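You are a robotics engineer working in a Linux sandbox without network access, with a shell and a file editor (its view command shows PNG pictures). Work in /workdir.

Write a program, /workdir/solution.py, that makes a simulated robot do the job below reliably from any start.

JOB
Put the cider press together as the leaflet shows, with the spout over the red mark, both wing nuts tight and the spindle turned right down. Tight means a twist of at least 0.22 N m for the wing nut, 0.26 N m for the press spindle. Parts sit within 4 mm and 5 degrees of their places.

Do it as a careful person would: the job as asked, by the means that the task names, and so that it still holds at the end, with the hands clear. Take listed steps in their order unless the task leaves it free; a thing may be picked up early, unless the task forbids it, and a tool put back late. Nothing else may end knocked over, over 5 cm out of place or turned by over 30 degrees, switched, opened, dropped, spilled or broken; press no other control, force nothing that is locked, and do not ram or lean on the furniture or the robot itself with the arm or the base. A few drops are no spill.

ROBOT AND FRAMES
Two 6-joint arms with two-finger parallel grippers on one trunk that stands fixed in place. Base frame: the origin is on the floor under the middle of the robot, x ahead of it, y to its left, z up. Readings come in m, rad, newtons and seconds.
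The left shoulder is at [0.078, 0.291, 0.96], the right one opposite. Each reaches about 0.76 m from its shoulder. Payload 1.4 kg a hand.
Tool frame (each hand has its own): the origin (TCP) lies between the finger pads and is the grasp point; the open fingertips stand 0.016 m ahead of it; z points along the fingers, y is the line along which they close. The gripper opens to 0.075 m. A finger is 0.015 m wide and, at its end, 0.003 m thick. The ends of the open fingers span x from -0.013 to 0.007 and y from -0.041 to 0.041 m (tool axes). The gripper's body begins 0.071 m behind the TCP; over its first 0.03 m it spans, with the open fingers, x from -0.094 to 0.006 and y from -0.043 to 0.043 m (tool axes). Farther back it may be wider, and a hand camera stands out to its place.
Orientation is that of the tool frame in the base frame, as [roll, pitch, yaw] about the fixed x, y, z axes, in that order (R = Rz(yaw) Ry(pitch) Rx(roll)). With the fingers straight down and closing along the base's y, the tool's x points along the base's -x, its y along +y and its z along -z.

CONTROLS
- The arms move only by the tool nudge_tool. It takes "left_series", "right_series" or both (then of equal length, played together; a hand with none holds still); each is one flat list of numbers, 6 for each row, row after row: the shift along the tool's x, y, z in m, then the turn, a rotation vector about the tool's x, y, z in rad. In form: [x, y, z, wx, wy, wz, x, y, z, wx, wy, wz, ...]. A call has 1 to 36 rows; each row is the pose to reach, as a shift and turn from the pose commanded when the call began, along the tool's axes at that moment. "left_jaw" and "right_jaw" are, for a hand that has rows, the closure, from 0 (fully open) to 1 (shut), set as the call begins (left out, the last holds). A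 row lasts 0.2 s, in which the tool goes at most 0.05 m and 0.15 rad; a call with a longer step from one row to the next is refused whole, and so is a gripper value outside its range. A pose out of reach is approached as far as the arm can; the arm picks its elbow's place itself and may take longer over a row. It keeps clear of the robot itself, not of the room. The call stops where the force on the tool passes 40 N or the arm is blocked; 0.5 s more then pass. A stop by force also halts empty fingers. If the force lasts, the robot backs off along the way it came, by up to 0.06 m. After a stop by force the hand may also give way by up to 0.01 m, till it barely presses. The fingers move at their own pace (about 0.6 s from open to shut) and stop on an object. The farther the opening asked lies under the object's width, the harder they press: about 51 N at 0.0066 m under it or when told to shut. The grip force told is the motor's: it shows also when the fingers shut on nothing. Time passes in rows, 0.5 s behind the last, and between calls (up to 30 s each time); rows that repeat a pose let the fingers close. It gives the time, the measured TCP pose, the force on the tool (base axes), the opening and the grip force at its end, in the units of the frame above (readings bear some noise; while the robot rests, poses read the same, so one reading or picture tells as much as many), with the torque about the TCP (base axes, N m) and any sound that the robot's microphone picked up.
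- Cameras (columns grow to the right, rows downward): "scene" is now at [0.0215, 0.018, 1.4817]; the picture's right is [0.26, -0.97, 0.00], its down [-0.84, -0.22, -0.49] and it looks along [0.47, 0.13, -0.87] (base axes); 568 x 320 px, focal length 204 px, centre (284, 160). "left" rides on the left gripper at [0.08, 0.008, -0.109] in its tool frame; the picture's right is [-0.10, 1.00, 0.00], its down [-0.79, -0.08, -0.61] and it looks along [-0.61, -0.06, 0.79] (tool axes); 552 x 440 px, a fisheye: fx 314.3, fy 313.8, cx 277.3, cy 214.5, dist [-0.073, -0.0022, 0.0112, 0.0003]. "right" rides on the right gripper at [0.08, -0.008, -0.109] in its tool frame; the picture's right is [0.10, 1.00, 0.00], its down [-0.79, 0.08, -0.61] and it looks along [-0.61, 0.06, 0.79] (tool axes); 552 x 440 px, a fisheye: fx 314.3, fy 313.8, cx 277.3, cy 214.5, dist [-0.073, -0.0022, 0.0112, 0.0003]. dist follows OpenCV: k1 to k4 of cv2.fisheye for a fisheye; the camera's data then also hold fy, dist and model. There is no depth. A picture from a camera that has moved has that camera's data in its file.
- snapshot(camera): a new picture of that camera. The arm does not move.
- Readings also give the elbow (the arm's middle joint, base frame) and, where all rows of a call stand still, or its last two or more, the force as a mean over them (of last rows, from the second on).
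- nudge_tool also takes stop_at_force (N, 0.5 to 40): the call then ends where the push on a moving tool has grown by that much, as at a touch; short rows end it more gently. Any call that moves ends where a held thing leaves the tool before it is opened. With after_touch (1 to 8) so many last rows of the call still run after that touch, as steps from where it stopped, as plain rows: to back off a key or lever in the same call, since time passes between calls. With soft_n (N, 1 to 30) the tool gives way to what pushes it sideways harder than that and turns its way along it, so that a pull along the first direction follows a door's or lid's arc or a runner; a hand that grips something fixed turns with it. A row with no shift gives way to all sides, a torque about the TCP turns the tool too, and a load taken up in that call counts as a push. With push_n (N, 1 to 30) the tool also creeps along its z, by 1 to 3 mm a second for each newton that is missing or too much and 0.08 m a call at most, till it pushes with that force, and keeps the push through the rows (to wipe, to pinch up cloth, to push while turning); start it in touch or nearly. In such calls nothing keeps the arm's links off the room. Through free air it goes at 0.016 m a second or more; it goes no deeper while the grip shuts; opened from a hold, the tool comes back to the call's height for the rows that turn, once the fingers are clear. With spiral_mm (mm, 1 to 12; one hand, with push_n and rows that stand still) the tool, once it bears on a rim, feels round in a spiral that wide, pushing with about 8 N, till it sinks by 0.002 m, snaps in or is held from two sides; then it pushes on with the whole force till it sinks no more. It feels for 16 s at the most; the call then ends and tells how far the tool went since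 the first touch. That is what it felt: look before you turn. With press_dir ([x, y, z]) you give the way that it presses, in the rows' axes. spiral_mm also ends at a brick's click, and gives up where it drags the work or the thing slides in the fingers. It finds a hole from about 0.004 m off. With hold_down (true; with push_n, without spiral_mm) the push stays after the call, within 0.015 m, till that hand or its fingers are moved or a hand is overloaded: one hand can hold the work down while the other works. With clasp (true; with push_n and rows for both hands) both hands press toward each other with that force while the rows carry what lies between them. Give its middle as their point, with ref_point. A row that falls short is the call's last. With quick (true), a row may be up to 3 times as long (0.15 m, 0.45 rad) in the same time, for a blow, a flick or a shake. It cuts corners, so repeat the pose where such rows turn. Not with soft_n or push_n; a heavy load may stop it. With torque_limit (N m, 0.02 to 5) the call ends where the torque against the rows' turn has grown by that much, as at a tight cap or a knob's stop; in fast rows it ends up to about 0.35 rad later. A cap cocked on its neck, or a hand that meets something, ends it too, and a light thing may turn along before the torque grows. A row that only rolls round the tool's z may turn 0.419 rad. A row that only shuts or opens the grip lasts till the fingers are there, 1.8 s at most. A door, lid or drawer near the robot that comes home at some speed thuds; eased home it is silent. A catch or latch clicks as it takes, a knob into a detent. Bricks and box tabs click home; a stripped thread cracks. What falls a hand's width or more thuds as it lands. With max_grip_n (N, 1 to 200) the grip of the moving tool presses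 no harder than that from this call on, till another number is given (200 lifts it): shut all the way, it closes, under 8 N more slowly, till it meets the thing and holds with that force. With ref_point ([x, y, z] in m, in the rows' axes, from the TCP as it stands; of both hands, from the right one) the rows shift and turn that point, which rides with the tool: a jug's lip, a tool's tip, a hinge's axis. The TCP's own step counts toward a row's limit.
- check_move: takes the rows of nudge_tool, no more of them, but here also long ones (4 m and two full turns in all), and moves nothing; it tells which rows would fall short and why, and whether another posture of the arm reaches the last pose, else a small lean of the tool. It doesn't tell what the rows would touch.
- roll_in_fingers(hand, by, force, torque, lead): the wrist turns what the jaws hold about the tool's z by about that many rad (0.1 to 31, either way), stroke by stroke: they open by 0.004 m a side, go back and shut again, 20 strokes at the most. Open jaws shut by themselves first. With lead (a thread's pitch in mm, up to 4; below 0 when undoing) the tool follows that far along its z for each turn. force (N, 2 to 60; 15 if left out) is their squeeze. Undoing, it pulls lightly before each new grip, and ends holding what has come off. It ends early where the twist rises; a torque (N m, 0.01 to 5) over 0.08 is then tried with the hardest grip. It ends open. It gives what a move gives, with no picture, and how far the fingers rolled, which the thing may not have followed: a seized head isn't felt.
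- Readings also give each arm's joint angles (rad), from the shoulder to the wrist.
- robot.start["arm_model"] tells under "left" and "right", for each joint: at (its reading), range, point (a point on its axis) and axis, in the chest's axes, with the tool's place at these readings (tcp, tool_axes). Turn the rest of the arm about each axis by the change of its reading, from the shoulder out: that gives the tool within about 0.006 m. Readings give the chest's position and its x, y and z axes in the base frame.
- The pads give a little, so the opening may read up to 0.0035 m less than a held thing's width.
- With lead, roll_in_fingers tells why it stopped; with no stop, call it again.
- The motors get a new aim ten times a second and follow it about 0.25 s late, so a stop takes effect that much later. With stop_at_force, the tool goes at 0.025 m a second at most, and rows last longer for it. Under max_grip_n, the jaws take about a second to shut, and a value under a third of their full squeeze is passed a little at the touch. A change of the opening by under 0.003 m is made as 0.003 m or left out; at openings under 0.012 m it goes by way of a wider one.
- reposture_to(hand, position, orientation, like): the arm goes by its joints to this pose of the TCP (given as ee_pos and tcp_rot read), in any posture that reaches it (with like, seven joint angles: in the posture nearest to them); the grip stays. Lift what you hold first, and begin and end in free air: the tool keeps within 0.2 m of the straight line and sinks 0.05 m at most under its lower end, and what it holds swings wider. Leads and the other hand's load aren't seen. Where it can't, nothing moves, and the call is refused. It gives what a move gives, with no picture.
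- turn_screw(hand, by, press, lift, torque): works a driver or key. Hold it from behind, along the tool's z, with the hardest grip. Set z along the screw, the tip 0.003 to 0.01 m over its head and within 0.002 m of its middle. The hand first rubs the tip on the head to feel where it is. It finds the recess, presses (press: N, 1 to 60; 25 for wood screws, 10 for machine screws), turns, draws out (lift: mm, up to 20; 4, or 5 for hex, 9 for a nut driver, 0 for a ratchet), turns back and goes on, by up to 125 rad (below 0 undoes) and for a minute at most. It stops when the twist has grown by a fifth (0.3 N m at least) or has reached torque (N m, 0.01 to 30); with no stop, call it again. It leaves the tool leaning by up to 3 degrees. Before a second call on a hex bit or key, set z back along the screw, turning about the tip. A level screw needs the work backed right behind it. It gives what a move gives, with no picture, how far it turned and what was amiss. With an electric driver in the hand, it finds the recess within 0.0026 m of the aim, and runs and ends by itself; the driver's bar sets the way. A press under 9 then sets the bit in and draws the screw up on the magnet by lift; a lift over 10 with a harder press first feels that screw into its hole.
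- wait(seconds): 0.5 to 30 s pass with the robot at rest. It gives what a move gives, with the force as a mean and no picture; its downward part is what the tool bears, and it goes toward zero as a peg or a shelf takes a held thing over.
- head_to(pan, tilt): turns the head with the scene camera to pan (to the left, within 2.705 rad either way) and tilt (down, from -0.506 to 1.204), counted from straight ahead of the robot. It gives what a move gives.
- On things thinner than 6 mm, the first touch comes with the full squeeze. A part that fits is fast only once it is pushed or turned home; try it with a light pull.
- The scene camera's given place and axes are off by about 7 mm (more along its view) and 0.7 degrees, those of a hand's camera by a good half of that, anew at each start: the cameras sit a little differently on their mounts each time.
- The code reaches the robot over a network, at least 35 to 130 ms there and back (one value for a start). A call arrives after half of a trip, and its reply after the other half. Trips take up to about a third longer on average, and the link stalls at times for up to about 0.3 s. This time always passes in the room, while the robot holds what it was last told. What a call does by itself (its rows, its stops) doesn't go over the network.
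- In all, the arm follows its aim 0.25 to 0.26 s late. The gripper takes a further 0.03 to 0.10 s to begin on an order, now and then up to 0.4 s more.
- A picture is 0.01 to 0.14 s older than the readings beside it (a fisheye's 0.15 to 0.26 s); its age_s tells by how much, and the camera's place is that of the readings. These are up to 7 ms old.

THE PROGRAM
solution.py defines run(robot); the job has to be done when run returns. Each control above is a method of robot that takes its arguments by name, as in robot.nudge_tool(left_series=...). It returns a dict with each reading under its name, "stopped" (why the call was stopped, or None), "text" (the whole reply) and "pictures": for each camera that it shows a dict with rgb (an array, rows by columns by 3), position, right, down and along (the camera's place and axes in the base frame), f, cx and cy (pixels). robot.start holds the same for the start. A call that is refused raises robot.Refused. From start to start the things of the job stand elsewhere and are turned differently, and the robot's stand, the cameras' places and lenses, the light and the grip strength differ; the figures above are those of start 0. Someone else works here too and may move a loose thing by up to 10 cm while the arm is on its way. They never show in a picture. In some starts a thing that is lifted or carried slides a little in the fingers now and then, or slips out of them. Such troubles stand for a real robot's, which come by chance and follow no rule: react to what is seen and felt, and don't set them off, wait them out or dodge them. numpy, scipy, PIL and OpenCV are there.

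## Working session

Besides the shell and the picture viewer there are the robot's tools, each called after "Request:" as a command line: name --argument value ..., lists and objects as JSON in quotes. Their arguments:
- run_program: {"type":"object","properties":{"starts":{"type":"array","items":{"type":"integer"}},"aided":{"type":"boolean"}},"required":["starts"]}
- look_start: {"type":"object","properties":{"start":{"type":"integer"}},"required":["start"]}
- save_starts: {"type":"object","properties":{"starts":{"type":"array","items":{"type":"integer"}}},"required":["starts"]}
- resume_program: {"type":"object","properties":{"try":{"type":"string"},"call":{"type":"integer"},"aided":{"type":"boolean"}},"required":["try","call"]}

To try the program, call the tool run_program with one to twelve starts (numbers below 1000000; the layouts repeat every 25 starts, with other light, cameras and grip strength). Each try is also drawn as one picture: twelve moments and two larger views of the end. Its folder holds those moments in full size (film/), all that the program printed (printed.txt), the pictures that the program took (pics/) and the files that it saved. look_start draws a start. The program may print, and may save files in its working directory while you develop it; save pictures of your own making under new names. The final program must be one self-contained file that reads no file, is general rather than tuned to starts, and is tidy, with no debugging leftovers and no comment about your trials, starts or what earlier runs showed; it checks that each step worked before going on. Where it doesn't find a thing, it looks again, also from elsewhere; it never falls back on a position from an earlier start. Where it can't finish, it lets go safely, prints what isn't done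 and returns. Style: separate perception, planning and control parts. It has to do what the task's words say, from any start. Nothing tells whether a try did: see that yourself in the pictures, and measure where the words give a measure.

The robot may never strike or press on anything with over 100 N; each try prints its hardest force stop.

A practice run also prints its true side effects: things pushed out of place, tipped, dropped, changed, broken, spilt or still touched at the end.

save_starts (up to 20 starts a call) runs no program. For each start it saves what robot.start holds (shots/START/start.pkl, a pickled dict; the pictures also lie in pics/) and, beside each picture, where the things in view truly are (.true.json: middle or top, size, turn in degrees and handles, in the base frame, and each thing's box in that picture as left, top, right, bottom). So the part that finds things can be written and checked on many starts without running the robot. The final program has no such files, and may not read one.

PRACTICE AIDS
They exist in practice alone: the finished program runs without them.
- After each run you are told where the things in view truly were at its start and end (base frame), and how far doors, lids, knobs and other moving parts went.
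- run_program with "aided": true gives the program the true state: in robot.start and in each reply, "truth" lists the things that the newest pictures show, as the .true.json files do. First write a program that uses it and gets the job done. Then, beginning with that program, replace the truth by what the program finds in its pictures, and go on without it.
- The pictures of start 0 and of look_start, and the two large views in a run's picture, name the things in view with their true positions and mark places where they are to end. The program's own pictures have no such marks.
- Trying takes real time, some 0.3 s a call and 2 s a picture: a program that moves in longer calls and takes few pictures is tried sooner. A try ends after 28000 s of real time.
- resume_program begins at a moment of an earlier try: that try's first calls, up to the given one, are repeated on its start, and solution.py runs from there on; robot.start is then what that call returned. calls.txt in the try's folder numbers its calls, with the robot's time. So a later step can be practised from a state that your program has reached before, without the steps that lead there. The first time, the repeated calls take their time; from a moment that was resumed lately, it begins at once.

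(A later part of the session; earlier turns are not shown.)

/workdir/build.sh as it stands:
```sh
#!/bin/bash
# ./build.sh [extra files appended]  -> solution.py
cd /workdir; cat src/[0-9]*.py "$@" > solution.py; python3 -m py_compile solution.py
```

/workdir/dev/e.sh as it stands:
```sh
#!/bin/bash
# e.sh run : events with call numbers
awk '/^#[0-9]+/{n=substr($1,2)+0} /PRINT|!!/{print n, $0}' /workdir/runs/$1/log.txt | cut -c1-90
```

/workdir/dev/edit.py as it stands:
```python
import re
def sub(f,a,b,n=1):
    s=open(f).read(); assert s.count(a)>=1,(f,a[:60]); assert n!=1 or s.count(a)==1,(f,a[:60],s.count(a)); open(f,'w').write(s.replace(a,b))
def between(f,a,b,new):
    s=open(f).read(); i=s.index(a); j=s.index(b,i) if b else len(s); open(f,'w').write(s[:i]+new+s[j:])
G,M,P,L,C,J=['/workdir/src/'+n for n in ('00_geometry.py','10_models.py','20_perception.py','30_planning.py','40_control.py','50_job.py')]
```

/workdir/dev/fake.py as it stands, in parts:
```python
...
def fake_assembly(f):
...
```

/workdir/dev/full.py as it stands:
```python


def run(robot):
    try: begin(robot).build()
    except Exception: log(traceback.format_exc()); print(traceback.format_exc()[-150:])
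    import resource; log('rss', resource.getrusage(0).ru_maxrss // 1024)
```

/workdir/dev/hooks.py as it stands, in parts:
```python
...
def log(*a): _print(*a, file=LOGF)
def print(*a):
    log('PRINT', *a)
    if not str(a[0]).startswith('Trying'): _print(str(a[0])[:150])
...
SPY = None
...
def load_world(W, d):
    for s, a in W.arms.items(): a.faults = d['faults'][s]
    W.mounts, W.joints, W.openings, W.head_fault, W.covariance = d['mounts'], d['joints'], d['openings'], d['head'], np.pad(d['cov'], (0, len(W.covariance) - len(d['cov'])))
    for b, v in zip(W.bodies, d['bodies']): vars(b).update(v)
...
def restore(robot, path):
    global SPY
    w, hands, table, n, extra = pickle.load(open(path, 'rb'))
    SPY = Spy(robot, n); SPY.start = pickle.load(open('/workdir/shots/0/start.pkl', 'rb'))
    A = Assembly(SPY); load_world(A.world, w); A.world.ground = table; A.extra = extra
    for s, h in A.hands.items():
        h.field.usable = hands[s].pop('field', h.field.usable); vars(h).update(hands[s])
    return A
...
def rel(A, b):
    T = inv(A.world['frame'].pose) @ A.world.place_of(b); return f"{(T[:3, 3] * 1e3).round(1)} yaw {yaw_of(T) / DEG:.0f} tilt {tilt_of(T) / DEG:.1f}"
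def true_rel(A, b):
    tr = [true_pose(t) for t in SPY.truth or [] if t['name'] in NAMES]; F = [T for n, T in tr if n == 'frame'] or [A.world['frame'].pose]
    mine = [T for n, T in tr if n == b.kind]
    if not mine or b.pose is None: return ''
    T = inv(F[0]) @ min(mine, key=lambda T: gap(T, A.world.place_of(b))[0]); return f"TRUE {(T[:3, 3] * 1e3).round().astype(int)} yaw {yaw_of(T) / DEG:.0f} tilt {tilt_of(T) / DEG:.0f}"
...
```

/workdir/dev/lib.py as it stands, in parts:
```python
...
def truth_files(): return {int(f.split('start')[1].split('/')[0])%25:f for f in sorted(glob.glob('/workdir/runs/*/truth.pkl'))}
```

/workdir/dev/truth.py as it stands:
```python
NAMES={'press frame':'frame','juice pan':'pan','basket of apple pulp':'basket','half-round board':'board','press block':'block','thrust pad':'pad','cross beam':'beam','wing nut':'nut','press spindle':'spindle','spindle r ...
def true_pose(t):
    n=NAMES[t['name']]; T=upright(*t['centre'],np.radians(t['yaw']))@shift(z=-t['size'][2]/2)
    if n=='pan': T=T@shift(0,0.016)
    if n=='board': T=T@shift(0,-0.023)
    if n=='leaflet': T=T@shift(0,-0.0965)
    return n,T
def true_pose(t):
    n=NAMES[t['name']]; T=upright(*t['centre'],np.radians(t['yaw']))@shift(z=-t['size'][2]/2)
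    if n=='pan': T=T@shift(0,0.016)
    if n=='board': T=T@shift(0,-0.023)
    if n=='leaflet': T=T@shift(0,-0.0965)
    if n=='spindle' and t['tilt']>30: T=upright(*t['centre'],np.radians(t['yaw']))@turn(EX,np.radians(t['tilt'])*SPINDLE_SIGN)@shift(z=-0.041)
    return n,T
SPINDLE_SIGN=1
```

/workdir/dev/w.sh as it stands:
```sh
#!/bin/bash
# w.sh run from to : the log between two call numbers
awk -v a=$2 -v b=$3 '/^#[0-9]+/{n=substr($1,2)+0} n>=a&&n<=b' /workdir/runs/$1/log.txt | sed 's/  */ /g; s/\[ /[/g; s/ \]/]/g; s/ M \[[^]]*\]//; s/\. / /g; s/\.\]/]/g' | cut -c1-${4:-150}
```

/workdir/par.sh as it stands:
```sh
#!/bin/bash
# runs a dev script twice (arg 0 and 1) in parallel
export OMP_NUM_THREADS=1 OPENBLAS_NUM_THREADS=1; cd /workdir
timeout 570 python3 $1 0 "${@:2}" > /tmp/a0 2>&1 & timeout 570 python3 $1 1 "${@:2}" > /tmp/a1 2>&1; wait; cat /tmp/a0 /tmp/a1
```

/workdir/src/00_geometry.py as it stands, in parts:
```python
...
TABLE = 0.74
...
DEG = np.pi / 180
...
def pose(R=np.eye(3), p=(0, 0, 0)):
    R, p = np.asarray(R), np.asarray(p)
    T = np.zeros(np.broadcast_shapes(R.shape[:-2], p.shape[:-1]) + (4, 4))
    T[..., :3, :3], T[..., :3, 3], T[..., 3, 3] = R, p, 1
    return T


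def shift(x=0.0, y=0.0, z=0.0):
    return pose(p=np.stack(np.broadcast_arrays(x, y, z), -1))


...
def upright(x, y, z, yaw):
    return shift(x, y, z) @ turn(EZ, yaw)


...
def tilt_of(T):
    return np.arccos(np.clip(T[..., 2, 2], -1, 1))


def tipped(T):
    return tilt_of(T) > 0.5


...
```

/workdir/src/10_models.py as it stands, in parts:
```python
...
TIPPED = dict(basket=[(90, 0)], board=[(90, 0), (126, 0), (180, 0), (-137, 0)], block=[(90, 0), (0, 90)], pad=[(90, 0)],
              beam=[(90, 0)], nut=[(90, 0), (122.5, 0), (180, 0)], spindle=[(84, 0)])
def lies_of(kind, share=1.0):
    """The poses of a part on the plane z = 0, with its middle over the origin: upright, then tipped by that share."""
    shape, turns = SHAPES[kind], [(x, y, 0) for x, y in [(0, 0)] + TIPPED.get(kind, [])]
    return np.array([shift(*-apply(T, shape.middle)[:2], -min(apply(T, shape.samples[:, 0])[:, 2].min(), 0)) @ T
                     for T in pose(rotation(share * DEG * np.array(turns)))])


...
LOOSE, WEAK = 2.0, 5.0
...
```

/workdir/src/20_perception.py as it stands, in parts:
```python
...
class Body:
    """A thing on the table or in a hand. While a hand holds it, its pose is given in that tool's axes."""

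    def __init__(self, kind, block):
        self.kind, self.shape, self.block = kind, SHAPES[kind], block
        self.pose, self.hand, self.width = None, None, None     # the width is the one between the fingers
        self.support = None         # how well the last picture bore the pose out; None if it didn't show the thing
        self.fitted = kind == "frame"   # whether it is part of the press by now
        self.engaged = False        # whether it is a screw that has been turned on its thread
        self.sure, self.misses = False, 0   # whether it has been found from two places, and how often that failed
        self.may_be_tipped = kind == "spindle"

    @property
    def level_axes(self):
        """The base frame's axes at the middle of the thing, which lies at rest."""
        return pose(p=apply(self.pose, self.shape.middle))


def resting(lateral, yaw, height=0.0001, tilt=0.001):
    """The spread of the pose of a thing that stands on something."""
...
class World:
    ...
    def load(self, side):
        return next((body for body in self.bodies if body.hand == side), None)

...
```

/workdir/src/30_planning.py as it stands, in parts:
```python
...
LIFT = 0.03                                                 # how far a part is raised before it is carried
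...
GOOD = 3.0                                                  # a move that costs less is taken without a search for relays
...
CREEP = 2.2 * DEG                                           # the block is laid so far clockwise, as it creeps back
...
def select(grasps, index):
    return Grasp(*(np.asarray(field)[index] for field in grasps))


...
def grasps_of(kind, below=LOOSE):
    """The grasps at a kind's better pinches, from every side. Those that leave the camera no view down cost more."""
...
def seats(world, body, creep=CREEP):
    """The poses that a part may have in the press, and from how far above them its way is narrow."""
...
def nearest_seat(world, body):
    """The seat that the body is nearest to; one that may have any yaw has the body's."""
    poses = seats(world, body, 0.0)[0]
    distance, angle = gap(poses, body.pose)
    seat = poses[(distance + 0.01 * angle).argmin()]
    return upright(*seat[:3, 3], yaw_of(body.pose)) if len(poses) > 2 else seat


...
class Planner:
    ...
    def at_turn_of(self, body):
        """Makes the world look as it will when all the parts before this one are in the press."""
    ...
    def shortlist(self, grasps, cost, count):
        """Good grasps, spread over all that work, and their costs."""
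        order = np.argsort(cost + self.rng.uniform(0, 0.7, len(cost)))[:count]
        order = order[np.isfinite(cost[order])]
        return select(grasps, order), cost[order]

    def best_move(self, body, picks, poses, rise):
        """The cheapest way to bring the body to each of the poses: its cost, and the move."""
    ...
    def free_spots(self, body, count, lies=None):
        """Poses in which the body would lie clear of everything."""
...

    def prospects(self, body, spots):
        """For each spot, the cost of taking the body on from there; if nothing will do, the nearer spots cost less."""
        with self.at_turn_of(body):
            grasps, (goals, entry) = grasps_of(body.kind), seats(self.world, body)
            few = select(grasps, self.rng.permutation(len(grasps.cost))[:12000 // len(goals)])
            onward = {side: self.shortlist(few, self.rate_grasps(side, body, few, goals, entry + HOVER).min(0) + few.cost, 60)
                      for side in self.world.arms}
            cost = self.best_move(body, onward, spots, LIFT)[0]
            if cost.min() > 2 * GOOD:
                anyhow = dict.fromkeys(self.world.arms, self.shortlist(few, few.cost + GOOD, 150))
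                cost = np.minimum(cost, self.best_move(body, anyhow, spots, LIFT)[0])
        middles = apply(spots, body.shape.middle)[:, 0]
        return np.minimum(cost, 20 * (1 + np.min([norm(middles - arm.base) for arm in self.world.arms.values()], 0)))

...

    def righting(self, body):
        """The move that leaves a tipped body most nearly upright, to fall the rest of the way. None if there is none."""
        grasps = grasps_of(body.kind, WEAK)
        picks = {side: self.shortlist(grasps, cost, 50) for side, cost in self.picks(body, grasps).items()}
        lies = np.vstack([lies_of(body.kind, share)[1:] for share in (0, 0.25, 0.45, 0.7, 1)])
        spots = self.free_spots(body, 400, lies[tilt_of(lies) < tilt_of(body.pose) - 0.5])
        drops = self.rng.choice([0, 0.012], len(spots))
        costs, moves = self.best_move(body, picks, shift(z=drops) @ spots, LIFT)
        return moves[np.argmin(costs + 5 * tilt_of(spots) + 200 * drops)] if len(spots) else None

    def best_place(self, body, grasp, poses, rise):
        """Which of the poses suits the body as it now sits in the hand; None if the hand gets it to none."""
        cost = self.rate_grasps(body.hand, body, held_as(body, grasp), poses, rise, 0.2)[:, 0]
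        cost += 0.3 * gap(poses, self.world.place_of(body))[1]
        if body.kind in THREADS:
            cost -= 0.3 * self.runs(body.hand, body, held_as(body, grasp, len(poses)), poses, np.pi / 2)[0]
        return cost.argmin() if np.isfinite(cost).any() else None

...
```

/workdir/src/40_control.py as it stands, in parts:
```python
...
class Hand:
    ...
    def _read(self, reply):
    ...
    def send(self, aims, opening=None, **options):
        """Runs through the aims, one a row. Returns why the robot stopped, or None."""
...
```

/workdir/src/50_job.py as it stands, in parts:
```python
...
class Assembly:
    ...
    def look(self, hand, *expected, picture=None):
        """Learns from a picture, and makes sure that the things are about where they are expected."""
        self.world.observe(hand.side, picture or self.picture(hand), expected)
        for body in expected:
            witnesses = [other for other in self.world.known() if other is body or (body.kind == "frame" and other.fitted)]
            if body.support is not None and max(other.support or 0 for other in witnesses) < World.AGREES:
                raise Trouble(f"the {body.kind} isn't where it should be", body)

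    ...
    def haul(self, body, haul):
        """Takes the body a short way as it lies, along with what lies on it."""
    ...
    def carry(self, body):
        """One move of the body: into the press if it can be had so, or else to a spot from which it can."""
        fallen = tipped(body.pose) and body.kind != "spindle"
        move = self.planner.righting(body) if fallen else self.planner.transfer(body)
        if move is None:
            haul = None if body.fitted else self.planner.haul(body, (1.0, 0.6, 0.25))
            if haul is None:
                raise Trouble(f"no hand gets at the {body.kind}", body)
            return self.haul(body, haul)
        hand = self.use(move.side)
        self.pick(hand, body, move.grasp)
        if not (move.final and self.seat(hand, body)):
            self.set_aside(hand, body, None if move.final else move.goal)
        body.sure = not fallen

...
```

```bash
cd /workdir && grep -v "^#" runs/026_start118/log.txt | grep -v "see#" | cut -c1-120 | head -60
```

```text
> search #148 left FLPBBRbBBSPNN [ 28  -6 106] (7s)
> search #150 left FLPBBRBBBSPNN [41  4 99] (5s)
== saved survey150 call 150
> survey done at 388s real 595 cpu 14 
> righting board from 138 NONE 
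> haul board r w44 lean 24 c3.5 hop [ -24.6 -145.7    0. ] 7.9 (8s)
> haul board [ 251.3 -134.1   41.1] yaw 13 tilt 136.8 TRUE [ 257 -163   -2] yaw 13 tilt 0 
> righting board from 137 NONE 
> haul board l w14 lean 46 c2.9 hop [ 4.9 -8.3  0. ] 9.9 (5s)
> haul board [ 263.4 -130.6   41. ] yaw 29 tilt 137.2 TRUE [ 276 -157   -2] yaw 29 tilt 0 
> righting board from 137 NONE 
> haul board l w14 lean 41 c3.1 drag [-1.1  3.5  0. ] -5.7 (6s)
> haul board [ 268.6 -128.9   41.1] yaw 21 tilt 137.4 TRUE [ 278 -157   -2] yaw 20 tilt 0 
> righting board from 138 NONE 
> haul board r w14 lean 26 c3.0 hop [  2.8 -11.9   0. ] -8.1 (6s)
> haul board [ 281.1 -125.2   41.1] yaw 7 tilt 137.0 TRUE [ 282 -155   -2] yaw 5 tilt 0 
> righting board from 137 NONE 
> haul board r w14 lean 26 c3.0 hop [  2.1 -21.5   0. ] -5.0 (5s)
> haul board [ 302.6 -123.1   41.1] yaw -13 tilt 136.7 TRUE [ 295 -151   -2] yaw -13 tilt 0 
> righting board from 137 NONE 
> haul board r w14 lean 32 c2.9 drag [-0.8 -6.3  0. ] 15.2 (5s)
> haul board [ 302.1 -130.2   41.1] yaw 4 tilt 137.2 TRUE [ 303 -160   -2] yaw 4 tilt 0 
> righting board from 137 NONE 
> haul board r w14 lean 28 c3.0 hop [ 3.2 15.5  0. ] -5.9 (5s)
> haul board [ 295.3 -129.4   41.2] yaw -13 tilt 137.4 TRUE [ 288 -158   -2] yaw -13 tilt 0 
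> righting board from 138 NONE 
> haul board r w14 lean 25 c3.0 hop [5.  1.7 0. ] -17.6 (5s)
> haul board [ 294.9 -126.3   41.2] yaw -34 tilt 138.3 TRUE [ 276 -151   -2] yaw -36 tilt 0 
> righting board from 138 r w14 lean 52 to 34 
!! let_go: the board isn't where it should be
PRINT Trying again: the board isn't where it should be.
> search #262 right FLPBBRbBBSPNN [ 25  19 102] (6s)
> search #265 left FLPBBRBBBSPNN [ 35  31 102] (4s)
== saved survey265 call 265
> survey done at 694s real 1206 cpu 123 
> transfer board l w12 lean 22 final True 
> line_up [ -0.7  -0.2 122.1] yaw -0 tilt 0.1 
> enters True [ -3.6  -0.9 112. ] yaw -0 tilt 1.1 
> line_up [ -0.7  -0.3 105. ] yaw 0 tilt 0.1 
> let_go board [  1.1  -0.  102.5] yaw 0 tilt 0.0 TRUE [  2   0 102] yaw 0 tilt 0 
== saved fit6 call 293
> keep_at board done at 744s real 1332 cpu 139 
```

```bash
cd /workdir && cat > /tmp/e5.py <<'E'
exec(open('/workdir/dev/edit.py').read())
between(L,"    def prospects(self","            onward = {",'''    def higher_lies(self, body, count):
        """Free poses in which a fallen body is more nearly upright, to fall the rest of the way; the best first."""
        lies = np.vstack([lies_of(body.kind, share)[1:] for share in (0, 0.25, 0.45, 0.7, 1)])
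        spots = self.free_spots(body, count, lies[tilt_of(lies) < tilt_of(body.pose) - 0.5])
        drops = self.rng.choice([0, 0.012], len(spots))
        return (shift(z=drops) @ spots)[np.argsort(tilt_of(spots) + 40 * drops)]

    def prospects(self, body, spots):
        """For each spot, the cost of taking the body on from there; if nothing will do, the nearer spots cost less."""
        with self.at_turn_of(body):
            grasps, (goals, entry) = grasps_of(body.kind), seats(self.world, body)
            if body.fallen:
                grasps, goals = grasps_of(body.kind, WEAK), np.vstack([goals, self.higher_lies(body, 30)])
            few = select(grasps, self.rng.permutation(len(grasps.cost))[:12000 // len(goals)])
''')
sub(L,"if cost.min() > 2 * GOOD:","if cost.min() > 2 * GOOD and not body.fallen:")
between(L,"    def righting(self","    def best_place",'''    def righting(self, body):
        """The move that leaves a fallen body most nearly upright; None if there is none."""
        grasps, spots = grasps_of(body.kind, WEAK), self.higher_lies(body, 400)
        picks = {side: self.shortlist(grasps, cost, 50) for side, cost in self.picks(body, grasps).items()}
        costs, moves = self.best_move(body, picks, spots, LIFT)
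        return moves[np.argmin(costs + np.linspace(0, 8, len(spots)))] if len(spots) else None

''')
sub(P,'''    @property
    def level_axes(self):''','''    @property
    def fallen(self):
        """Whether the thing, which lies at rest, has to be set upright before it can be fitted."""
        return tipped(self.pose) and self.kind != "spindle"

    @property
    def level_axes(self):''')
sub(J,'''fallen = tipped(body.pose) and body.kind != "spindle"''','fallen = body.fallen')
E
python3 /tmp/e5.py; cat > dev/p6.py <<'E'
"""righting with hauls: how many steps from each lie"""
exec(open('/workdir/dev/fake.py').read())
F=truth_files(); rng=np.random.default_rng(0)
cases=[('board',4),('basket',1),('board',2),('board',3),('nut',2),('block',2)]
for kind,i in cases[int(sys.argv[1])::2]:
    out=[]; t=time.time()
    for k in (1,4,8,12,18,5,3,9):
        A=fake_assembly(F[k]); W=A.world; b=W[kind]; s=''
        with A.planner.at_turn_of(b):
            b.pose=upright(*b.pose[:2,3],TABLE,rng.uniform(0,6.28))@lies_of(kind)[i]
            for _ in range(5):
                m=A.planner.righting(b)
                if m: s+=f">{tilt_of(m.goal)/DEG:.0f}"; break
                h=A.planner.haul(b,(1,0.6,0.25))
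                if not h: s+='-'; break
                s+='h'; b.pose=h.way[-1]@b.pose
            out.append(s)
    print(kind,TIPPED[kind][i-1],' '.join(out),f'{time.time()-t:.0f}s',flush=True)
E
./par.sh dev/p6.py
```

```text
board (-137, 0) >34 h>62 >34 >34 hh>96 hh>34 >62 >34 40s
board (126, 0) >32 >40 >57 >22 >23 >45 >23 >40 7s
nut (122.5, 0) >81 >81 >55 >45 >40 >40 >81 >45 6s
basket (90, 0) >0 - >0 >0 h>0 h>0 >0 >0 33s
board (180, 0) >126 >126 >126 >126 >137 >126 >126 >137 7s
block (0, 90) >40 >40 >40 >40 h>40 >40 >40 >40 17s
```

```bash
cd /workdir && free -m | head -2; cat /sys/fs/cgroup/memory.max 2>/dev/null; df -h /workdir | tail -1; du -sh runs; ./build.sh dev/hooks.py dev/full.py; ./par.sh dev/p3.py s 3 13
```

```text
               total        used        free      shared  buff/cache   available
Mem:            3984         381        3526          13         327        3602
/dev/vda        252G  5.1G   77G   7% /
3.6G	runs
3 pan l15|bas l22|boa l8|boa r0l8|blo Hrblw44c1.0_15/26 l23|pad l22|bea l0|nut l15+14(25s)|nut l30+13(10s)|spi Hlspw9c2.7_9/6 l26+21(15s) 78s sim 1015s
rss 209
13 pan l15(11s)|bas l30(9s)|boa r0|boa r23|blo Hrblw44c1.6^4/4 r15(9s)|pad r15|bea l8|nut r15+18(17s)|nut r30+24(15s)|spi r16+16(14s) 87s sim 1061s
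rss 205
```

Request:
run_program --starts '[127,136,135,147,143,140,130,142,148,144]' --aided true

```text
start 127: the program ran to its end; ended at 2939 s after 1056 calls; force stops 0; side effects: none; picture: runs/027_start127/film.png
truly, at the start (base frame, m): press frame middle [0.491, 0.094, 0.844], turned -89.0 degrees; juice pan middle [0.496, 0.402, 0.752], turned 65.0 degrees; basket of apple pulp middle [0.707, 0.341, 0.785], turned 64.0 degrees; half-round board middle [0.576, -0.415, 0.756], turned -162.0 degrees; half-round board middle [0.637, -0.27, 0.756], turned -81.0 degrees; press block middle [0.345, -0.016, 0.751], turned -20.0 degrees; thrust pad middle [0.341, -0.187, 0.751], turned -163.0 degrees; cross beam middle [0.52, -0.111, 0.749], turned 8.0 degrees; wing nut middle [0.345, -0.119, 0.75], turned 148.0 degrees; wing nut middle [0.402, -0.205, 0.75], turned 152.0 degrees; press spindle middle [0.699, 0.064, 0.751], turned 45.0 degrees; spindle rest middle [0.658, 0.017, 0.757], turned -89.0 degrees
truly, at the end (base frame, m): press frame middle [0.491, 0.094, 0.844], turned -89.0 degrees; juice pan middle [0.476, 0.093, 0.778], turned -89.0 degrees; basket of apple pulp middle [0.491, 0.094, 0.815], turned 78.0 degrees; half-round board middle [0.515, 0.095, 0.858], turned -89.0 degrees; half-round board middle [0.466, 0.093, 0.858], turned 91.0 degrees; press block middle [0.489, 0.095, 0.885], turned 90.0 degrees; thrust pad middle [0.49, 0.094, 0.901], turned -164.0 degrees; cross beam middle [0.49, 0.093, 0.931], turned -89.0 degrees; wing nut middle [0.177, -0.048, 0.056], turned -100.0 degrees; press spindle middle [0.569, 0.273, 0.751], turned 167.0 degrees
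Giving up: the nut didn't get into its place. Not done: nut, spindle.

start 136: the program ran to its end; ended at 1913 s after 921 calls; force stops 0; side effects: none; picture: runs/027_start136/film.png
truly, at the start (base frame, m): press frame middle [0.49, 0.092, 0.844], turned -93.0 degrees; juice pan middle [0.373, 0.41, 0.752], turned -19.0 degrees; basket of apple pulp middle [0.57, 0.326, 0.785], turned 12.0 degrees; half-round board middle [0.518, -0.335, 0.756], turned -172.0 degrees; half-round board middle [0.334, -0.079, 0.756], turned -67.0 degrees; press block middle [0.335, 0.033, 0.751], turned 99.0 degrees; thrust pad middle [0.346, -0.282, 0.751], turned 94.0 degrees; cross beam middle [0.526, -0.106, 0.749], turned 169.0 degrees; wing nut middle [0.507, -0.256, 0.75], turned 44.0 degrees; wing nut middle [0.67, -0.324, 0.75], turned -42.0 degrees; press spindle middle [0.685, 0.095, 0.751], turned 96.0 degrees; spindle rest middle [0.676, 0.038, 0.757], turned -94.0 degrees
truly, at the end (base frame, m): press frame middle [0.49, 0.092, 0.844], turned -93.0 degrees; juice pan middle [0.475, 0.091, 0.778], turned -93.0 degrees; basket of apple pulp middle [0.491, 0.092, 0.815], turned -22.0 degrees; half-round board middle [0.467, 0.092, 0.858], turned 87.0 degrees; half-round board middle [0.515, 0.091, 0.858], turned -94.0 degrees; press block middle [0.49, 0.093, 0.885], turned 89.0 degrees; thrust pad middle [0.491, 0.092, 0.901], turned 96.0 degrees; cross beam middle [0.489, 0.092, 0.931], turned 87.0 degrees; wing nut middle [0.485, -0.01, 0.95], turned 142.0 degrees; wing nut middle [0.495, 0.194, 0.95], turned 86.0 degrees; press spindle middle [0.489, 0.092, 0.954], turned -40.0 degrees
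The press is put together, and both nuts and the spindle are tight.

start 135: the program ran to its end; ended at 1644 s after 788 calls; force stops 0; side effects: none; picture: runs/027_start135/film.png
truly, at the start (base frame, m): press frame middle [0.455, 0.195, 0.844], turned -90.0 degrees; juice pan middle [0.419, 0.463, 0.752], turned 119.0 degrees; basket of apple pulp middle [0.663, 0.314, 0.785], turned -61.0 degrees; half-round board middle [0.319, -0.073, 0.756], turned -149.0 degrees; half-round board middle [0.308, 0.091, 0.756], turned -113.0 degrees; press block middle [0.471, -0.086, 0.751], turned -106.0 degrees; thrust pad middle [0.481, -0.268, 0.751], turned -72.0 degrees; cross beam middle [0.554, 0.033, 0.749], turned 177.0 degrees; wing nut middle [0.332, -0.24, 0.75], turned 76.0 degrees; wing nut middle [0.527, -0.161, 0.75], turned -57.0 degrees; press spindle middle [0.655, -0.05, 0.751], turned 97.0 degrees; spindle rest middle [0.608, 0.115, 0.757], turned -90.0 degrees
truly, at the end (base frame, m): press frame middle [0.455, 0.195, 0.844], turned -90.0 degrees; juice pan middle [0.439, 0.195, 0.778], turned -90.0 degrees; basket of apple pulp middle [0.454, 0.195, 0.815], turned -74.0 degrees; half-round board middle [0.429, 0.194, 0.858], turned 89.0 degrees; half-round board middle [0.478, 0.196, 0.858], turned -91.0 degrees; press block middle [0.455, 0.196, 0.885], turned -88.0 degrees; thrust pad middle [0.455, 0.195, 0.901], turned -49.0 degrees; cross beam middle [0.454, 0.196, 0.931], turned 90.0 degrees; wing nut middle [0.455, 0.297, 0.95], turned -75.0 degrees; wing nut middle [0.455, 0.093, 0.95], turned -19.0 degrees; press spindle middle [0.454, 0.196, 0.954], turned -36.0 degrees
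The press is put together, and both nuts and the spindle are tight.

start 147: the program ran to its end; ended at 1878 s after 910 calls; force stops 0; side effects: none; picture: runs/027_start147/film.png
truly, at the start (base frame, m): press frame middle [0.46, 0.16, 0.844], turned -91.0 degrees; juice pan middle [0.438, 0.423, 0.752], turned -82.0 degrees; basket of apple pulp middle [0.645, 0.261, 0.785], turned 30.0 degrees; half-round board middle [0.583, -0.309, 0.756], turned -56.0 degrees; half-round board middle [0.635, -0.163, 0.756], turned 1.0 degrees; press block middle [0.299, 0.034, 0.751], turned -67.0 degrees; thrust pad middle [0.336, -0.348, 0.751], turned -118.0 degrees; cross beam middle [0.471, -0.062, 0.749], turned 12.0 degrees; wing nut middle [0.374, -0.213, 0.75], turned -161.0 degrees; wing nut middle [0.379, -0.16, 0.75], turned -123.0 degrees; press spindle middle [0.641, 0.122, 0.751], turned 99.0 degrees; spindle rest middle [0.635, 0.067, 0.757], turned -79.0 degrees
truly, at the end (base frame, m): press frame middle [0.46, 0.16, 0.844], turned -91.0 degrees; juice pan middle [0.444, 0.162, 0.778], turned -92.0 degrees; basket of apple pulp middle [0.459, 0.161, 0.815], turned 14.0 degrees; half-round board middle [0.483, 0.162, 0.858], turned -92.0 degrees; half-round board middle [0.435, 0.161, 0.858], turned 86.0 degrees; press block middle [0.457, 0.161, 0.885], turned 90.0 degrees; thrust pad middle [0.458, 0.162, 0.901], turned -129.0 degrees; cross beam middle [0.459, 0.161, 0.931], turned -91.0 degrees; wing nut middle [0.462, 0.262, 0.95], turned -47.0 degrees; wing nut middle [0.457, 0.058, 0.95], turned -91.0 degrees; press spindle middle [0.459, 0.161, 0.954], turned -24.0 degrees
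The press is put together, and both nuts and the spindle are tight.

start 143: the program ran to its end; ended at 2359 s after 640 calls; force stops 0; side effects: none; picture: runs/027_start143/film.png
truly, at the start (base frame, m): press frame middle [0.467, 0.029, 0.844], turned -90.0 degrees; juice pan middle [0.393, 0.326, 0.752], turned -157.0 degrees; basket of apple pulp middle [0.617, 0.292, 0.785], turned -36.0 degrees; half-round board middle [0.311, -0.084, 0.756], turned -98.0 degrees; half-round board middle [0.533, -0.383, 0.756], turned 165.0 degrees; press block middle [0.631, -0.302, 0.751], turned 6.0 degrees; thrust pad middle [0.491, -0.259, 0.751], turned -68.0 degrees; cross beam middle [0.497, -0.16, 0.749], turned -4.0 degrees; wing nut middle [0.343, -0.355, 0.75], turned 144.0 degrees; wing nut middle [0.436, -0.223, 0.75], turned 58.0 degrees; press spindle middle [0.625, 0.062, 0.751], turned 142.0 degrees; spindle rest middle [0.608, -0.035, 0.757], turned -90.0 degrees
truly, at the end (base frame, m): press frame middle [0.467, 0.029, 0.844], turned -90.0 degrees; juice pan middle [0.453, 0.029, 0.778], turned -90.0 degrees; basket of apple pulp middle [0.466, 0.029, 0.815], turned -46.0 degrees; half-round board middle [0.483, 0.047, 0.858], turned -43.0 degrees; half-round board middle [0.443, 0.007, 0.875], turned 178.0 degrees; press block middle [0.631, -0.302, 0.751], turned 6.0 degrees; thrust pad middle [0.491, -0.259, 0.751], turned -68.0 degrees; cross beam middle [0.497, -0.16, 0.749], turned -4.0 degrees; wing nut middle [0.343, -0.355, 0.75], turned 144.0 degrees; wing nut middle [0.436, -0.223, 0.75], turned 58.0 degrees; press spindle middle [0.625, 0.062, 0.751], turned 142.0 degrees
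Giving up: the board didn't get into its place. Not done: board, block, pad, beam, nut, nut, spindle.

start 140: the program ran to its end; ended at 1860 s after 874 calls; force stops 0; side effects: none; picture: runs/027_start140/film.png
truly, at the start (base frame, m): press frame middle [0.465, 0.189, 0.844], turned -92.0 degrees; juice pan middle [0.359, 0.472, 0.752], turned 77.0 degrees; basket of apple pulp middle [0.556, 0.434, 0.785], turned -7.0 degrees; half-round board middle [0.324, -0.085, 0.756], turned 129.0 degrees; half-round board middle [0.449, -0.076, 0.756], turned -142.0 degrees; press block middle [0.554, -0.205, 0.751], turned -93.0 degrees; thrust pad middle [0.557, -0.095, 0.751], turned -169.0 degrees; cross beam middle [0.485, 0.017, 0.749], turned 0.0 degrees; wing nut middle [0.401, -0.228, 0.75], turned -25.0 degrees; wing nut middle [0.47, -0.211, 0.75], turned -113.0 degrees; press spindle middle [0.65, 0.274, 0.751], turned 56.0 degrees
truly, at the end (base frame, m): press frame middle [0.465, 0.189, 0.844], turned -92.0 degrees; juice pan middle [0.451, 0.19, 0.778], turned -92.0 degrees; basket of apple pulp middle [0.465, 0.19, 0.815], turned -55.0 degrees; half-round board middle [0.441, 0.189, 0.858], turned 88.0 degrees; half-round board middle [0.49, 0.19, 0.858], turned -93.0 degrees; press block middle [0.465, 0.19, 0.885], turned 91.0 degrees; thrust pad middle [0.466, 0.189, 0.901], turned -159.0 degrees; cross beam middle [0.465, 0.19, 0.931], turned -92.0 degrees; wing nut middle [0.461, 0.087, 0.95], turned -63.0 degrees; wing nut middle [0.469, 0.291, 0.95], turned -64.0 degrees; press spindle middle [0.465, 0.19, 0.954], turned 36.0 degrees
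The press is put together, and both nuts and the spindle are tight.

start 130: the program ran to its end; ended at 1671 s after 794 calls; force stops 0; side effects: none; picture: runs/027_start130/film.png
truly, at the start (base frame, m): press frame middle [0.4, 0.097, 0.844], turned -4.0 degrees; juice pan middle [0.39, 0.39, 0.752], turned -133.0 degrees; basket of apple pulp middle [0.645, 0.229, 0.785], turned -106.0 degrees; half-round board middle [0.603, -0.206, 0.756], turned 119.0 degrees; half-round board middle [0.505, -0.186, 0.756], turned -105.0 degrees; press block middle [0.316, -0.142, 0.751], turned -51.0 degrees; thrust pad middle [0.345, -0.052, 0.751], turned 50.0 degrees; cross beam middle [0.515, -0.077, 0.749], turned -2.0 degrees; wing nut middle [0.418, -0.215, 0.75], turned -144.0 degrees; wing nut middle [0.357, -0.288, 0.75], turned -158.0 degrees; press spindle middle [0.631, 0.084, 0.751], turned 63.0 degrees; spindle rest middle [0.599, 0.015, 0.757], turned -98.0 degrees
truly, at the end (base frame, m): press frame middle [0.4, 0.097, 0.844], turned -4.0 degrees; juice pan middle [0.398, 0.082, 0.778], turned -5.0 degrees; basket of apple pulp middle [0.4, 0.098, 0.815], turned -147.0 degrees; half-round board middle [0.399, 0.074, 0.858], turned 175.0 degrees; half-round board middle [0.4, 0.122, 0.858], turned -4.0 degrees; press block middle [0.4, 0.097, 0.885], turned -2.0 degrees; thrust pad middle [0.401, 0.097, 0.901], turned 59.0 degrees; cross beam middle [0.399, 0.098, 0.931], turned -4.0 degrees; wing nut middle [0.502, 0.09, 0.95], turned -173.0 degrees; wing nut middle [0.298, 0.105, 0.95], turned -20.0 degrees; press spindle middle [0.399, 0.098, 0.954], turned -168.0 degrees
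The press is put together, and both nuts and the spindle are tight.

start 142: the program ran to its end; ended at 1870 s after 889 calls; force stops 0; side effects: none; picture: runs/027_start142/film.png
truly, at the start (base frame, m): press frame middle [0.47, 0.136, 0.844], turned -91.0 degrees; juice pan middle [0.441, 0.454, 0.752], turned -139.0 degrees; basket of apple pulp middle [0.731, 0.381, 0.785], turned -85.0 degrees; half-round board middle [0.302, 0.08, 0.756], turned 83.0 degrees; half-round board middle [0.32, -0.118, 0.756], turned -178.0 degrees; press block middle [0.635, -0.207, 0.751], turned -63.0 degrees; thrust pad middle [0.608, -0.129, 0.751], turned 23.0 degrees; cross beam middle [0.485, -0.033, 0.749], turned 0.0 degrees; wing nut middle [0.522, -0.275, 0.75], turned 178.0 degrees; wing nut middle [0.343, -0.205, 0.75], turned -42.0 degrees; press spindle middle [0.445, -0.11, 0.751], turned 176.0 degrees; spindle rest middle [0.608, 0.065, 0.757], turned -90.0 degrees
truly, at the end (base frame, m): press frame middle [0.47, 0.136, 0.844], turned -91.0 degrees; juice pan middle [0.455, 0.136, 0.778], turned -91.0 degrees; basket of apple pulp middle [0.469, 0.136, 0.815], turned -102.0 degrees; half-round board middle [0.493, 0.137, 0.858], turned -90.0 degrees; half-round board middle [0.444, 0.136, 0.858], turned 88.0 degrees; press block middle [0.469, 0.137, 0.885], turned -88.0 degrees; thrust pad middle [0.47, 0.136, 0.901], turned 45.0 degrees; cross beam middle [0.469, 0.137, 0.931], turned -91.0 degrees; wing nut middle [0.471, 0.238, 0.95], turned -96.0 degrees; wing nut middle [0.468, 0.034, 0.95], turned -64.0 degrees; press spindle middle [0.469, 0.137, 0.954], turned -54.0 degrees
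The press is put together, and both nuts and the spindle are tight.

start 148: the program ran to its end; ended at 1938 s after 903 calls; force stops 0; side effects: none; picture: runs/027_start148/film.png
truly, at the start (base frame, m): press frame middle [0.463, 0.13, 0.844], turned -93.0 degrees; juice pan middle [0.407, 0.439, 0.752], turned -127.0 degrees; basket of apple pulp middle [0.712, 0.209, 0.785], turned 134.0 degrees; half-round board middle [0.382, -0.114, 0.756], turned -3.0 degrees; half-round board middle [0.316, 0.242, 0.756], turned -114.0 degrees; press block middle [0.641, -0.26, 0.751], turned 169.0 degrees; thrust pad middle [0.405, -0.19, 0.751], turned 41.0 degrees; cross beam middle [0.409, -0.05, 0.749], turned 0.0 degrees; wing nut middle [0.571, -0.206, 0.75], turned -82.0 degrees; wing nut middle [0.541, -0.317, 0.75], turned 131.0 degrees; press spindle middle [0.624, -0.07, 0.751], turned -124.0 degrees; spindle rest middle [0.608, 0.065, 0.757], turned -90.0 degrees
truly, at the end (base frame, m): press frame middle [0.463, 0.13, 0.844], turned -93.0 degrees; juice pan middle [0.448, 0.131, 0.778], turned -93.0 degrees; basket of apple pulp middle [0.464, 0.13, 0.815], turned 125.0 degrees; half-round board middle [0.489, 0.129, 0.858], turned -93.0 degrees; half-round board middle [0.44, 0.13, 0.858], turned 87.0 degrees; press block middle [0.463, 0.13, 0.885], turned 89.0 degrees; thrust pad middle [0.464, 0.13, 0.901], turned 40.0 degrees; cross beam middle [0.463, 0.131, 0.931], turned -93.0 degrees; wing nut middle [0.458, 0.028, 0.95], turned -34.0 degrees; wing nut middle [0.468, 0.232, 0.95], turned -78.0 degrees; press spindle middle [0.463, 0.131, 0.954], turned -51.0 degrees
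The press is put together, and both nuts and the spindle are tight.

start 144: the program ran to its end; ended at 3050 s after 1151 calls; force stops 0; side effects: none; picture: runs/027_start144/film.png
truly, at the start (base frame, m): press frame middle [0.398, 0.204, 0.844], turned 5.0 degrees; juice pan middle [0.416, 0.451, 0.752], turned -162.0 degrees; basket of apple pulp middle [0.647, 0.342, 0.785], turned -160.0 degrees; half-round board middle [0.305, 0.041, 0.756], turned 21.0 degrees; half-round board middle [0.527, -0.259, 0.756], turned 22.0 degrees; press block middle [0.454, -0.027, 0.751], turned -86.0 degrees; thrust pad middle [0.335, -0.163, 0.751], turned -167.0 degrees; cross beam middle [0.731, 0.159, 0.749], turned -174.0 degrees; wing nut middle [0.291, -0.233, 0.75], turned -14.0 degrees; wing nut middle [0.508, -0.119, 0.75], turned 11.0 degrees; press spindle middle [0.675, 0.066, 0.781], turned -89.0 degrees
truly, at the end (base frame, m): press frame middle [0.383, 0.134, 0.844], turned 3.0 degrees; juice pan middle [0.383, 0.116, 0.778], turned 3.0 degrees; basket of apple pulp middle [0.38, 0.132, 0.815], turned -102.0 degrees; half-round board middle [0.378, 0.156, 0.858], turned 4.0 degrees; half-round board middle [0.382, 0.111, 0.858], turned -177.0 degrees; press block middle [0.297, -0.051, 0.751], turned 135.0 degrees; thrust pad middle [0.41, -0.288, 0.755], turned 170.0 degrees; cross beam middle [0.383, 0.133, 0.931], turned -177.0 degrees; wing nut middle [0.485, 0.139, 0.95], turned 76.0 degrees; wing nut middle [0.281, 0.128, 0.95], turned -53.0 degrees; press spindle middle [0.382, 0.132, 0.923], turned 11.0 degrees
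Giving up: the spindle didn't get into its place. Not done: spindle.
```

```bash
cd /workdir
for s in 127 143 144; do echo == $s; ./dev/e.sh 027_start$s | grep PRINT | cut -c1-80 | sed 's/PRINT Trying again: //' | head -24; done; for s in 136 135 147 140 130 142 148; do echo "$s: $(./dev/e.sh 027_start$s | grep 'PRINT Try' | sed 's/PRINT Trying again: //' | tr '\n' ' ')"; done
```

```text
== 127
156 the right hand met something.
570 the nut isn't where it should be.
573 the nut isn't where it should be.
576 the nut isn't where it should be.
628 not found: nut.
681 not found: nut.
732 not found: nut.
787 not found: nut.
840 not found: nut.
895 not found: nut.
950 not found: nut.
1004 not found: nut.
1054 not found: nut.
1054 PRINT Giving up: the nut didn't get into its place. Not done: nut, spindle.
== 143
208 the board isn't where it should be.
211 the board isn't where it should be.
213 the board isn't where it should be.
265 not found: board.
319 not found: board.
372 not found: board.
423 not found: board.
477 not found: board.
530 not found: board.
583 not found: board.
638 not found: board.
638 PRINT Giving up: the board didn't get into its place. Not done: board, block
== 144
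71 the basket isn't where it should be.
265 the pad slipped out of the fingers.
686 the left hand met something.
690 the spindle isn't where it should be.
700 the spindle isn't where it should be.
763 the spindle isn't where it should be.
817 not found: spindle.
871 not found: spindle.
927 not found: spindle.
982 not found: spindle.
1038 not found: spindle.
1092 not found: spindle.
1149 not found: spindle.
1149 PRINT Giving up: the spindle didn't get into its place. Not done: spindle.
136: 39 the spindle isn't where it should be. 230 the pad slipped out of the fingers. 
135: 
147: 306 a pose is out of the right arm's reach. 
140: 
130: 
142: 497 the nut isn't where it should be. 
148: 37 the pan isn't where it should be. 511 the nut isn't where it should be. 
```

```bash
cd /workdir && grep -n "transfer nut" runs/027_start127/log.txt; ./dev/w.sh 027_start127 545 574 160
```

```text
431:> transfer nut l w40 lean 15 final True 
678:> transfer nut r w40 lean 30 final True 
706:> transfer nut l w18 lean 37 final True 
711:> transfer nut r w18 lean 38 final True 
#545 1072s l n1 [0 0 0] [0 0 0] {'jaw': 1.0} F [-3 2 0] w 16.6 
#546 1078s l n29 [-1.9 1.8 0.2] [16.4 -0.4 45.3] {'torque_limit': 0.4} F [-6 2 0] w 15.5 stopped in row 20 (left hand): the torque grew by the amount 
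> twist 28 of 48 limit 0.4 firm True 
#547 1080s l n1 [0 0 0] [0 0 0] {'jaw': 0.55} F [0 0 0] w 33.7 
#548 1081s l n4 [-7.6 -0.4 -18.7] [0 0 0.1] F [-6 2 -2] w 33.7 
> screw_down True 
== saved fit11 call 548
> keep_at nut done at 1081s real 2415 cpu 270 
> transfer nut r w40 lean 30 final True 
#549 1085s l n14 [149.9 361.6 -152.2] [-13.1 8.6 -35.4] {'jaw': 0.0} F [2 2 3] w 74.7 
#550 1089s r n19 [169.9 294.9 231.4] [-42.4 -6.4 -105.8] {'jaw': 0.25} F [-3 0 2] w 55.9 
 see#551 fra0.61 lea0.93 pan0.61 nut0.71 0.7s
#552 1092s r n4 [-2.9 -0.4 19.4] [-0.1 -0.2 -0.4] F [-3 -1 2] w 55.9 
#553 1093s r n5 [-0.5 -1.5 20.7] [0.2 0 0.1] F [-3 -1 2] w 55.9 
#554 1094s r n2 [-0.1 -1 0.8] [0.3 0.1 0.1] F [0 -1 2] w 55.9 
 see#555 fra0.82 lea0.92 nut0.67 0.5s
#556 1096s r n1 [0 0 0] [0 0 0] {'jaw': 1.0} F [-1 0 2] w 38.9 
#557 1098s r n6 [-13.8 0.9 -26.5] [0.2 0 0.1] F [0 0 -4] w 38.9 
 see#558 fra0.54 lea0.84 pan0.57 res0.91 nut*0.71(0.5mm,0.3) 0.6s
#559 1104s r n19 [-279.3 28.5 -71.5] [1.2 -0 0.7] F [0 1 1] w 38.9 
 see#560 fra0.67(1.0mm,0.2) lea0.96(1.8mm,0.1) pan0.62 bas0.54 bea0.79 res0.89 boa0.63 boa0.58(4.3mm,0.1) blo0.71 pad0.68 nut*0.64(0.2mm,0.2) 2.4s
#561 1109s r n5 [8 -1.5 11] [-0.1 0.3 0.3] F [7 4 5] w 38.9 
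#562 1110s r n2 [-0.5 0.9 -1.1] [0 -0.2 -0] F [8 4 3] w 38.9 
#563 1111s r n2 [-0.3 0.5 -1] [0 -0.1 0] F [8 4 2] w 38.9 
 see#564 fra0.60 lea0.97 pan0.62 bas0.56 bea0.75 res0.90 boa0.67 boa0.31 blo0.69 pad0.70 nut*0.63(2.3mm,0.2) 3.0s
#565 1115s r n3 [0.3 0.4 -3.2] [-0.1 -0.2 -0.1] F [12 7 3] w 38.9 
 see#566 fra0.60 lea0.92 pan0.58 bas0.56 bea0.69 res0.87 boa0.62 boa0.35 blo0.64 pad0.62 nut*0.58(1.3mm,0.1) 0.8s
> line_up [101.8 -0.1 211.8] yaw -120 tilt 0.4 
#567 1118s r n4 [4.2 0.4 6.1] [-0.3 0.1 -0.1] F [5 2 5] w 38.9 
#568 1122s r n13 [-1.9 3.5 -0.1] [30.6 -1.2 52] {'torque_limit': 0.17} F [-2 -2 0] w 38.9 
> twist 59 of 60 limit 0.17 firm False 
#569 1123s r n1 [0 0 0] [0 0 0] {'jaw': 0.25} F [1 1 2] w 55.9 ['heard: thud']
#570 1125s r n6 [0.8 -0.8 -42.6] [-0.4 -0.2 -0.1] F [1 1 -2] w 55.9 ['heard: thud']
 see#571 fra0.59 lea0.90 pan0.65 bas0.58 bea0.84 res0.83 boa0.74 boa0.60(3.1mm,0.6) blo0.75 spi0.59 pad0.60 nut0.38 nut0.12 3.2s
!! let_go: the nut isn't where it should be
PRINT Trying again: the nut isn't where it should be.
> transfer nut l w18 lean 37 final True 
#572 1135s r n18 [182.2 -478.1 -160.5] [18.6 14 49.3] {'jaw': 0.0} F [3 -3 3] w 74.7 
#573 1141s l n24 [213.1 -525.3 7.5] [61.6 -15.5 126.8] {'jaw': 0.55} F [1 0 1] w 34.0 
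 see#574 lea0.88 bea0.88 res0.95 nut0.26 2.6s
PRINT Trying again: the nut isn't where it should be.
> transfer nut r w18 lean 38 final True 
```

```bash
cd /workdir && ls runs/027_start127/pics | sed -n 1,3p; ls runs/027_start127/pics | wc -l; ls runs/027_start127/pics | tail -3; sed -n 560,572p runs/027_start127/calls.txt | tr '\n' ';'; cat dev/o.py; python3 - <<'E'
import json,glob
fs=sorted(glob.glob('/workdir/runs/027_start127/pics/*.json')); print(len(fs),[f[-22:] for f in fs[:8]])
E
```

```text
000_left.json
000_left.png
000_right.json
742
997_left.png
999_left.json
999_left.png
560 1104.4 s snapshot;561 1108.6 s nudge_tool;562 1109.6 s nudge_tool;563 1110.6 s nudge_tool;564 1110.7 s snapshot;565 1115.2 s nudge_tool;566 1115.3 s snapshot;567 1117.7 s nudge_tool;568 1121.9 s nudge_tool;569 1122.9 s nudge_tool;570 1124.7 s nudge_tool;571 1124.8 s snapshot;572 1134.8 s nudge_tool;"""o.py SCALE COLS run:n[,n..][@x0,y0,x1,y1] ..."""
import sys,cv2,glob,numpy as np
sc=float(sys.argv[1]); cols=int(sys.argv[2]); ims=[]
for a in sys.argv[3:]:
    run,rest=a.split(':'); ns,_,crop=rest.partition('@'); r,s=run.split('_')
    for n in ns.split(','):
        have=[int(f[-7:-4]) if f[-8]=='/' else int(f[-8:-4]) for f in glob.glob(f'/workdir/runs/{int(r):03d}_start{s}/ov/*.jpg')]; n=str(min(have,key=lambda h:abs(h-int(n)))); im=cv2.imread(f'/workdir/runs/{int(r):03d}_start{s}/ov/{int(n):03d}.jpg')
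        if crop: x0,y0,x1,y1=map(int,crop.split(',')); im=im[y0:y1,x0:x1]
        im=cv2.resize(im,None,fx=sc,fy=sc,interpolation=cv2.INTER_AREA if sc<1 else cv2.INTER_CUBIC)
        cv2.putText(im,n,(5,20),0,0.7,(0,255,255),2); ims.append(im)
h=max(i.shape[0] for i in ims); w=max(i.shape[1] for i in ims)
out=np.zeros((h*((len(ims)+cols-1)//cols),w*cols,3),np.uint8)
for k,i in enumerate(ims): out[k//cols*h:k//cols*h+i.shape[0],k%cols*w:k%cols*w+i.shape[1]]=i
cv2.imwrite('/workdir/view/a.png',out)
371 ['127/pics/000_left.json', '27/pics/000_right.json', '27/pics/000_scene.json', '127/pics/003_left.json', '127/pics/006_left.json', '27/pics/007_right.json', '27/pics/009_right.json', '27/pics/013_scene.json']
```

```bash
cd /workdir && python3 dev/o.py 1 2 27_127:564@300,150,900,600,566@300,150,900,600 2>&1 | tail -2
```

```text
             ^^^^^^^^^^^
ValueError: invalid literal for int() with base 10: '566@300'
```

```bash
cd /workdir && python3 - <<'E'
exec(open('/workdir/dev/edit.py').read())
between('/workdir/dev/lib.py',"    calls=sorted(int(os.path","    d=json.load(open(f)); d['rgb']","    f=[f for f in glob.glob(f'/workdir/runs/{run}/pics/{n:03d}_*.json') if 'true' not in f][0]\n")
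E
python3 dev/o.py 1 2 27_127:564,566@300,200,900,650
```

```text
(no output)
```

View /workdir/view/a.png

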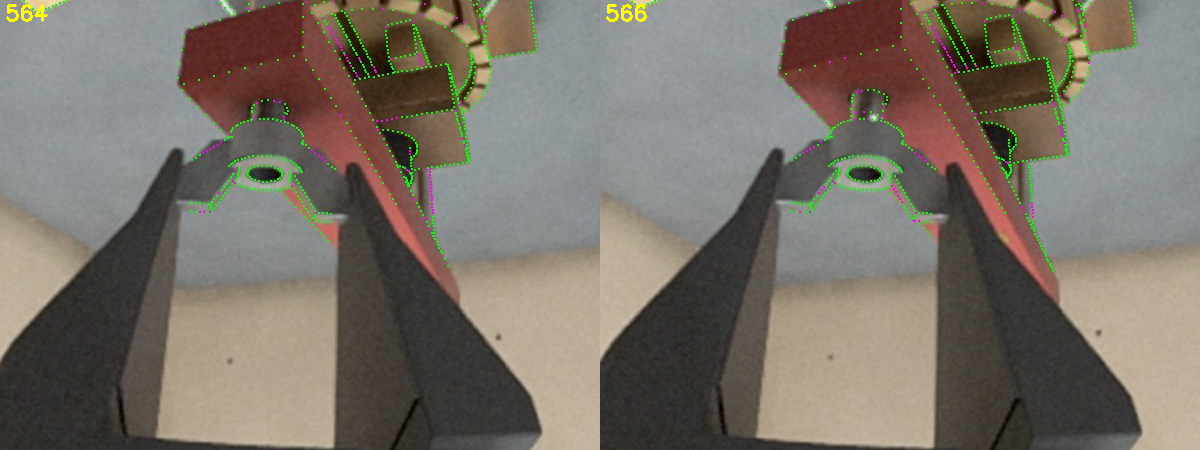

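```bash
cd /workdir && cat > dev/ex14.py <<'E'


def run(robot):
    A = restore(robot, '/workdir/runs/027_start127/state/fit11.pkl'); W = A.world; SPY.n = 565
    load_world(W, pickle.load(open('/workdir/runs/027_start127/state/566.pkl', 'rb'))[0])
    h = A.hands['right']; h._read(robot.start); h.aim = h.reading; b = W.load('right'); A.busy = 'right'
    def show(tag):
        A.look(h); t = [u for u in SPY.truth if u['name'] in ('wing nut', 'press frame', 'cross beam')]
        log('T', tag, rel(A, b), true_rel(A, b), (h.reading[:3, 3] * 1e3).round(1), [(u['centre'], u['tilt']) for u in t if u['centre'][1] < 0.05])
    show('above')
    seat = nearest_seat(W, type(b)('nut', b.block)) if 0 else None
    for dz in (-0.003, -0.003, -0.002):
        h.send([shift(z=dz) @ h.aim] * 2); show(dz)
E
./build.sh dev/hooks.py dev/ex14.py
```

```text
(no output)
```

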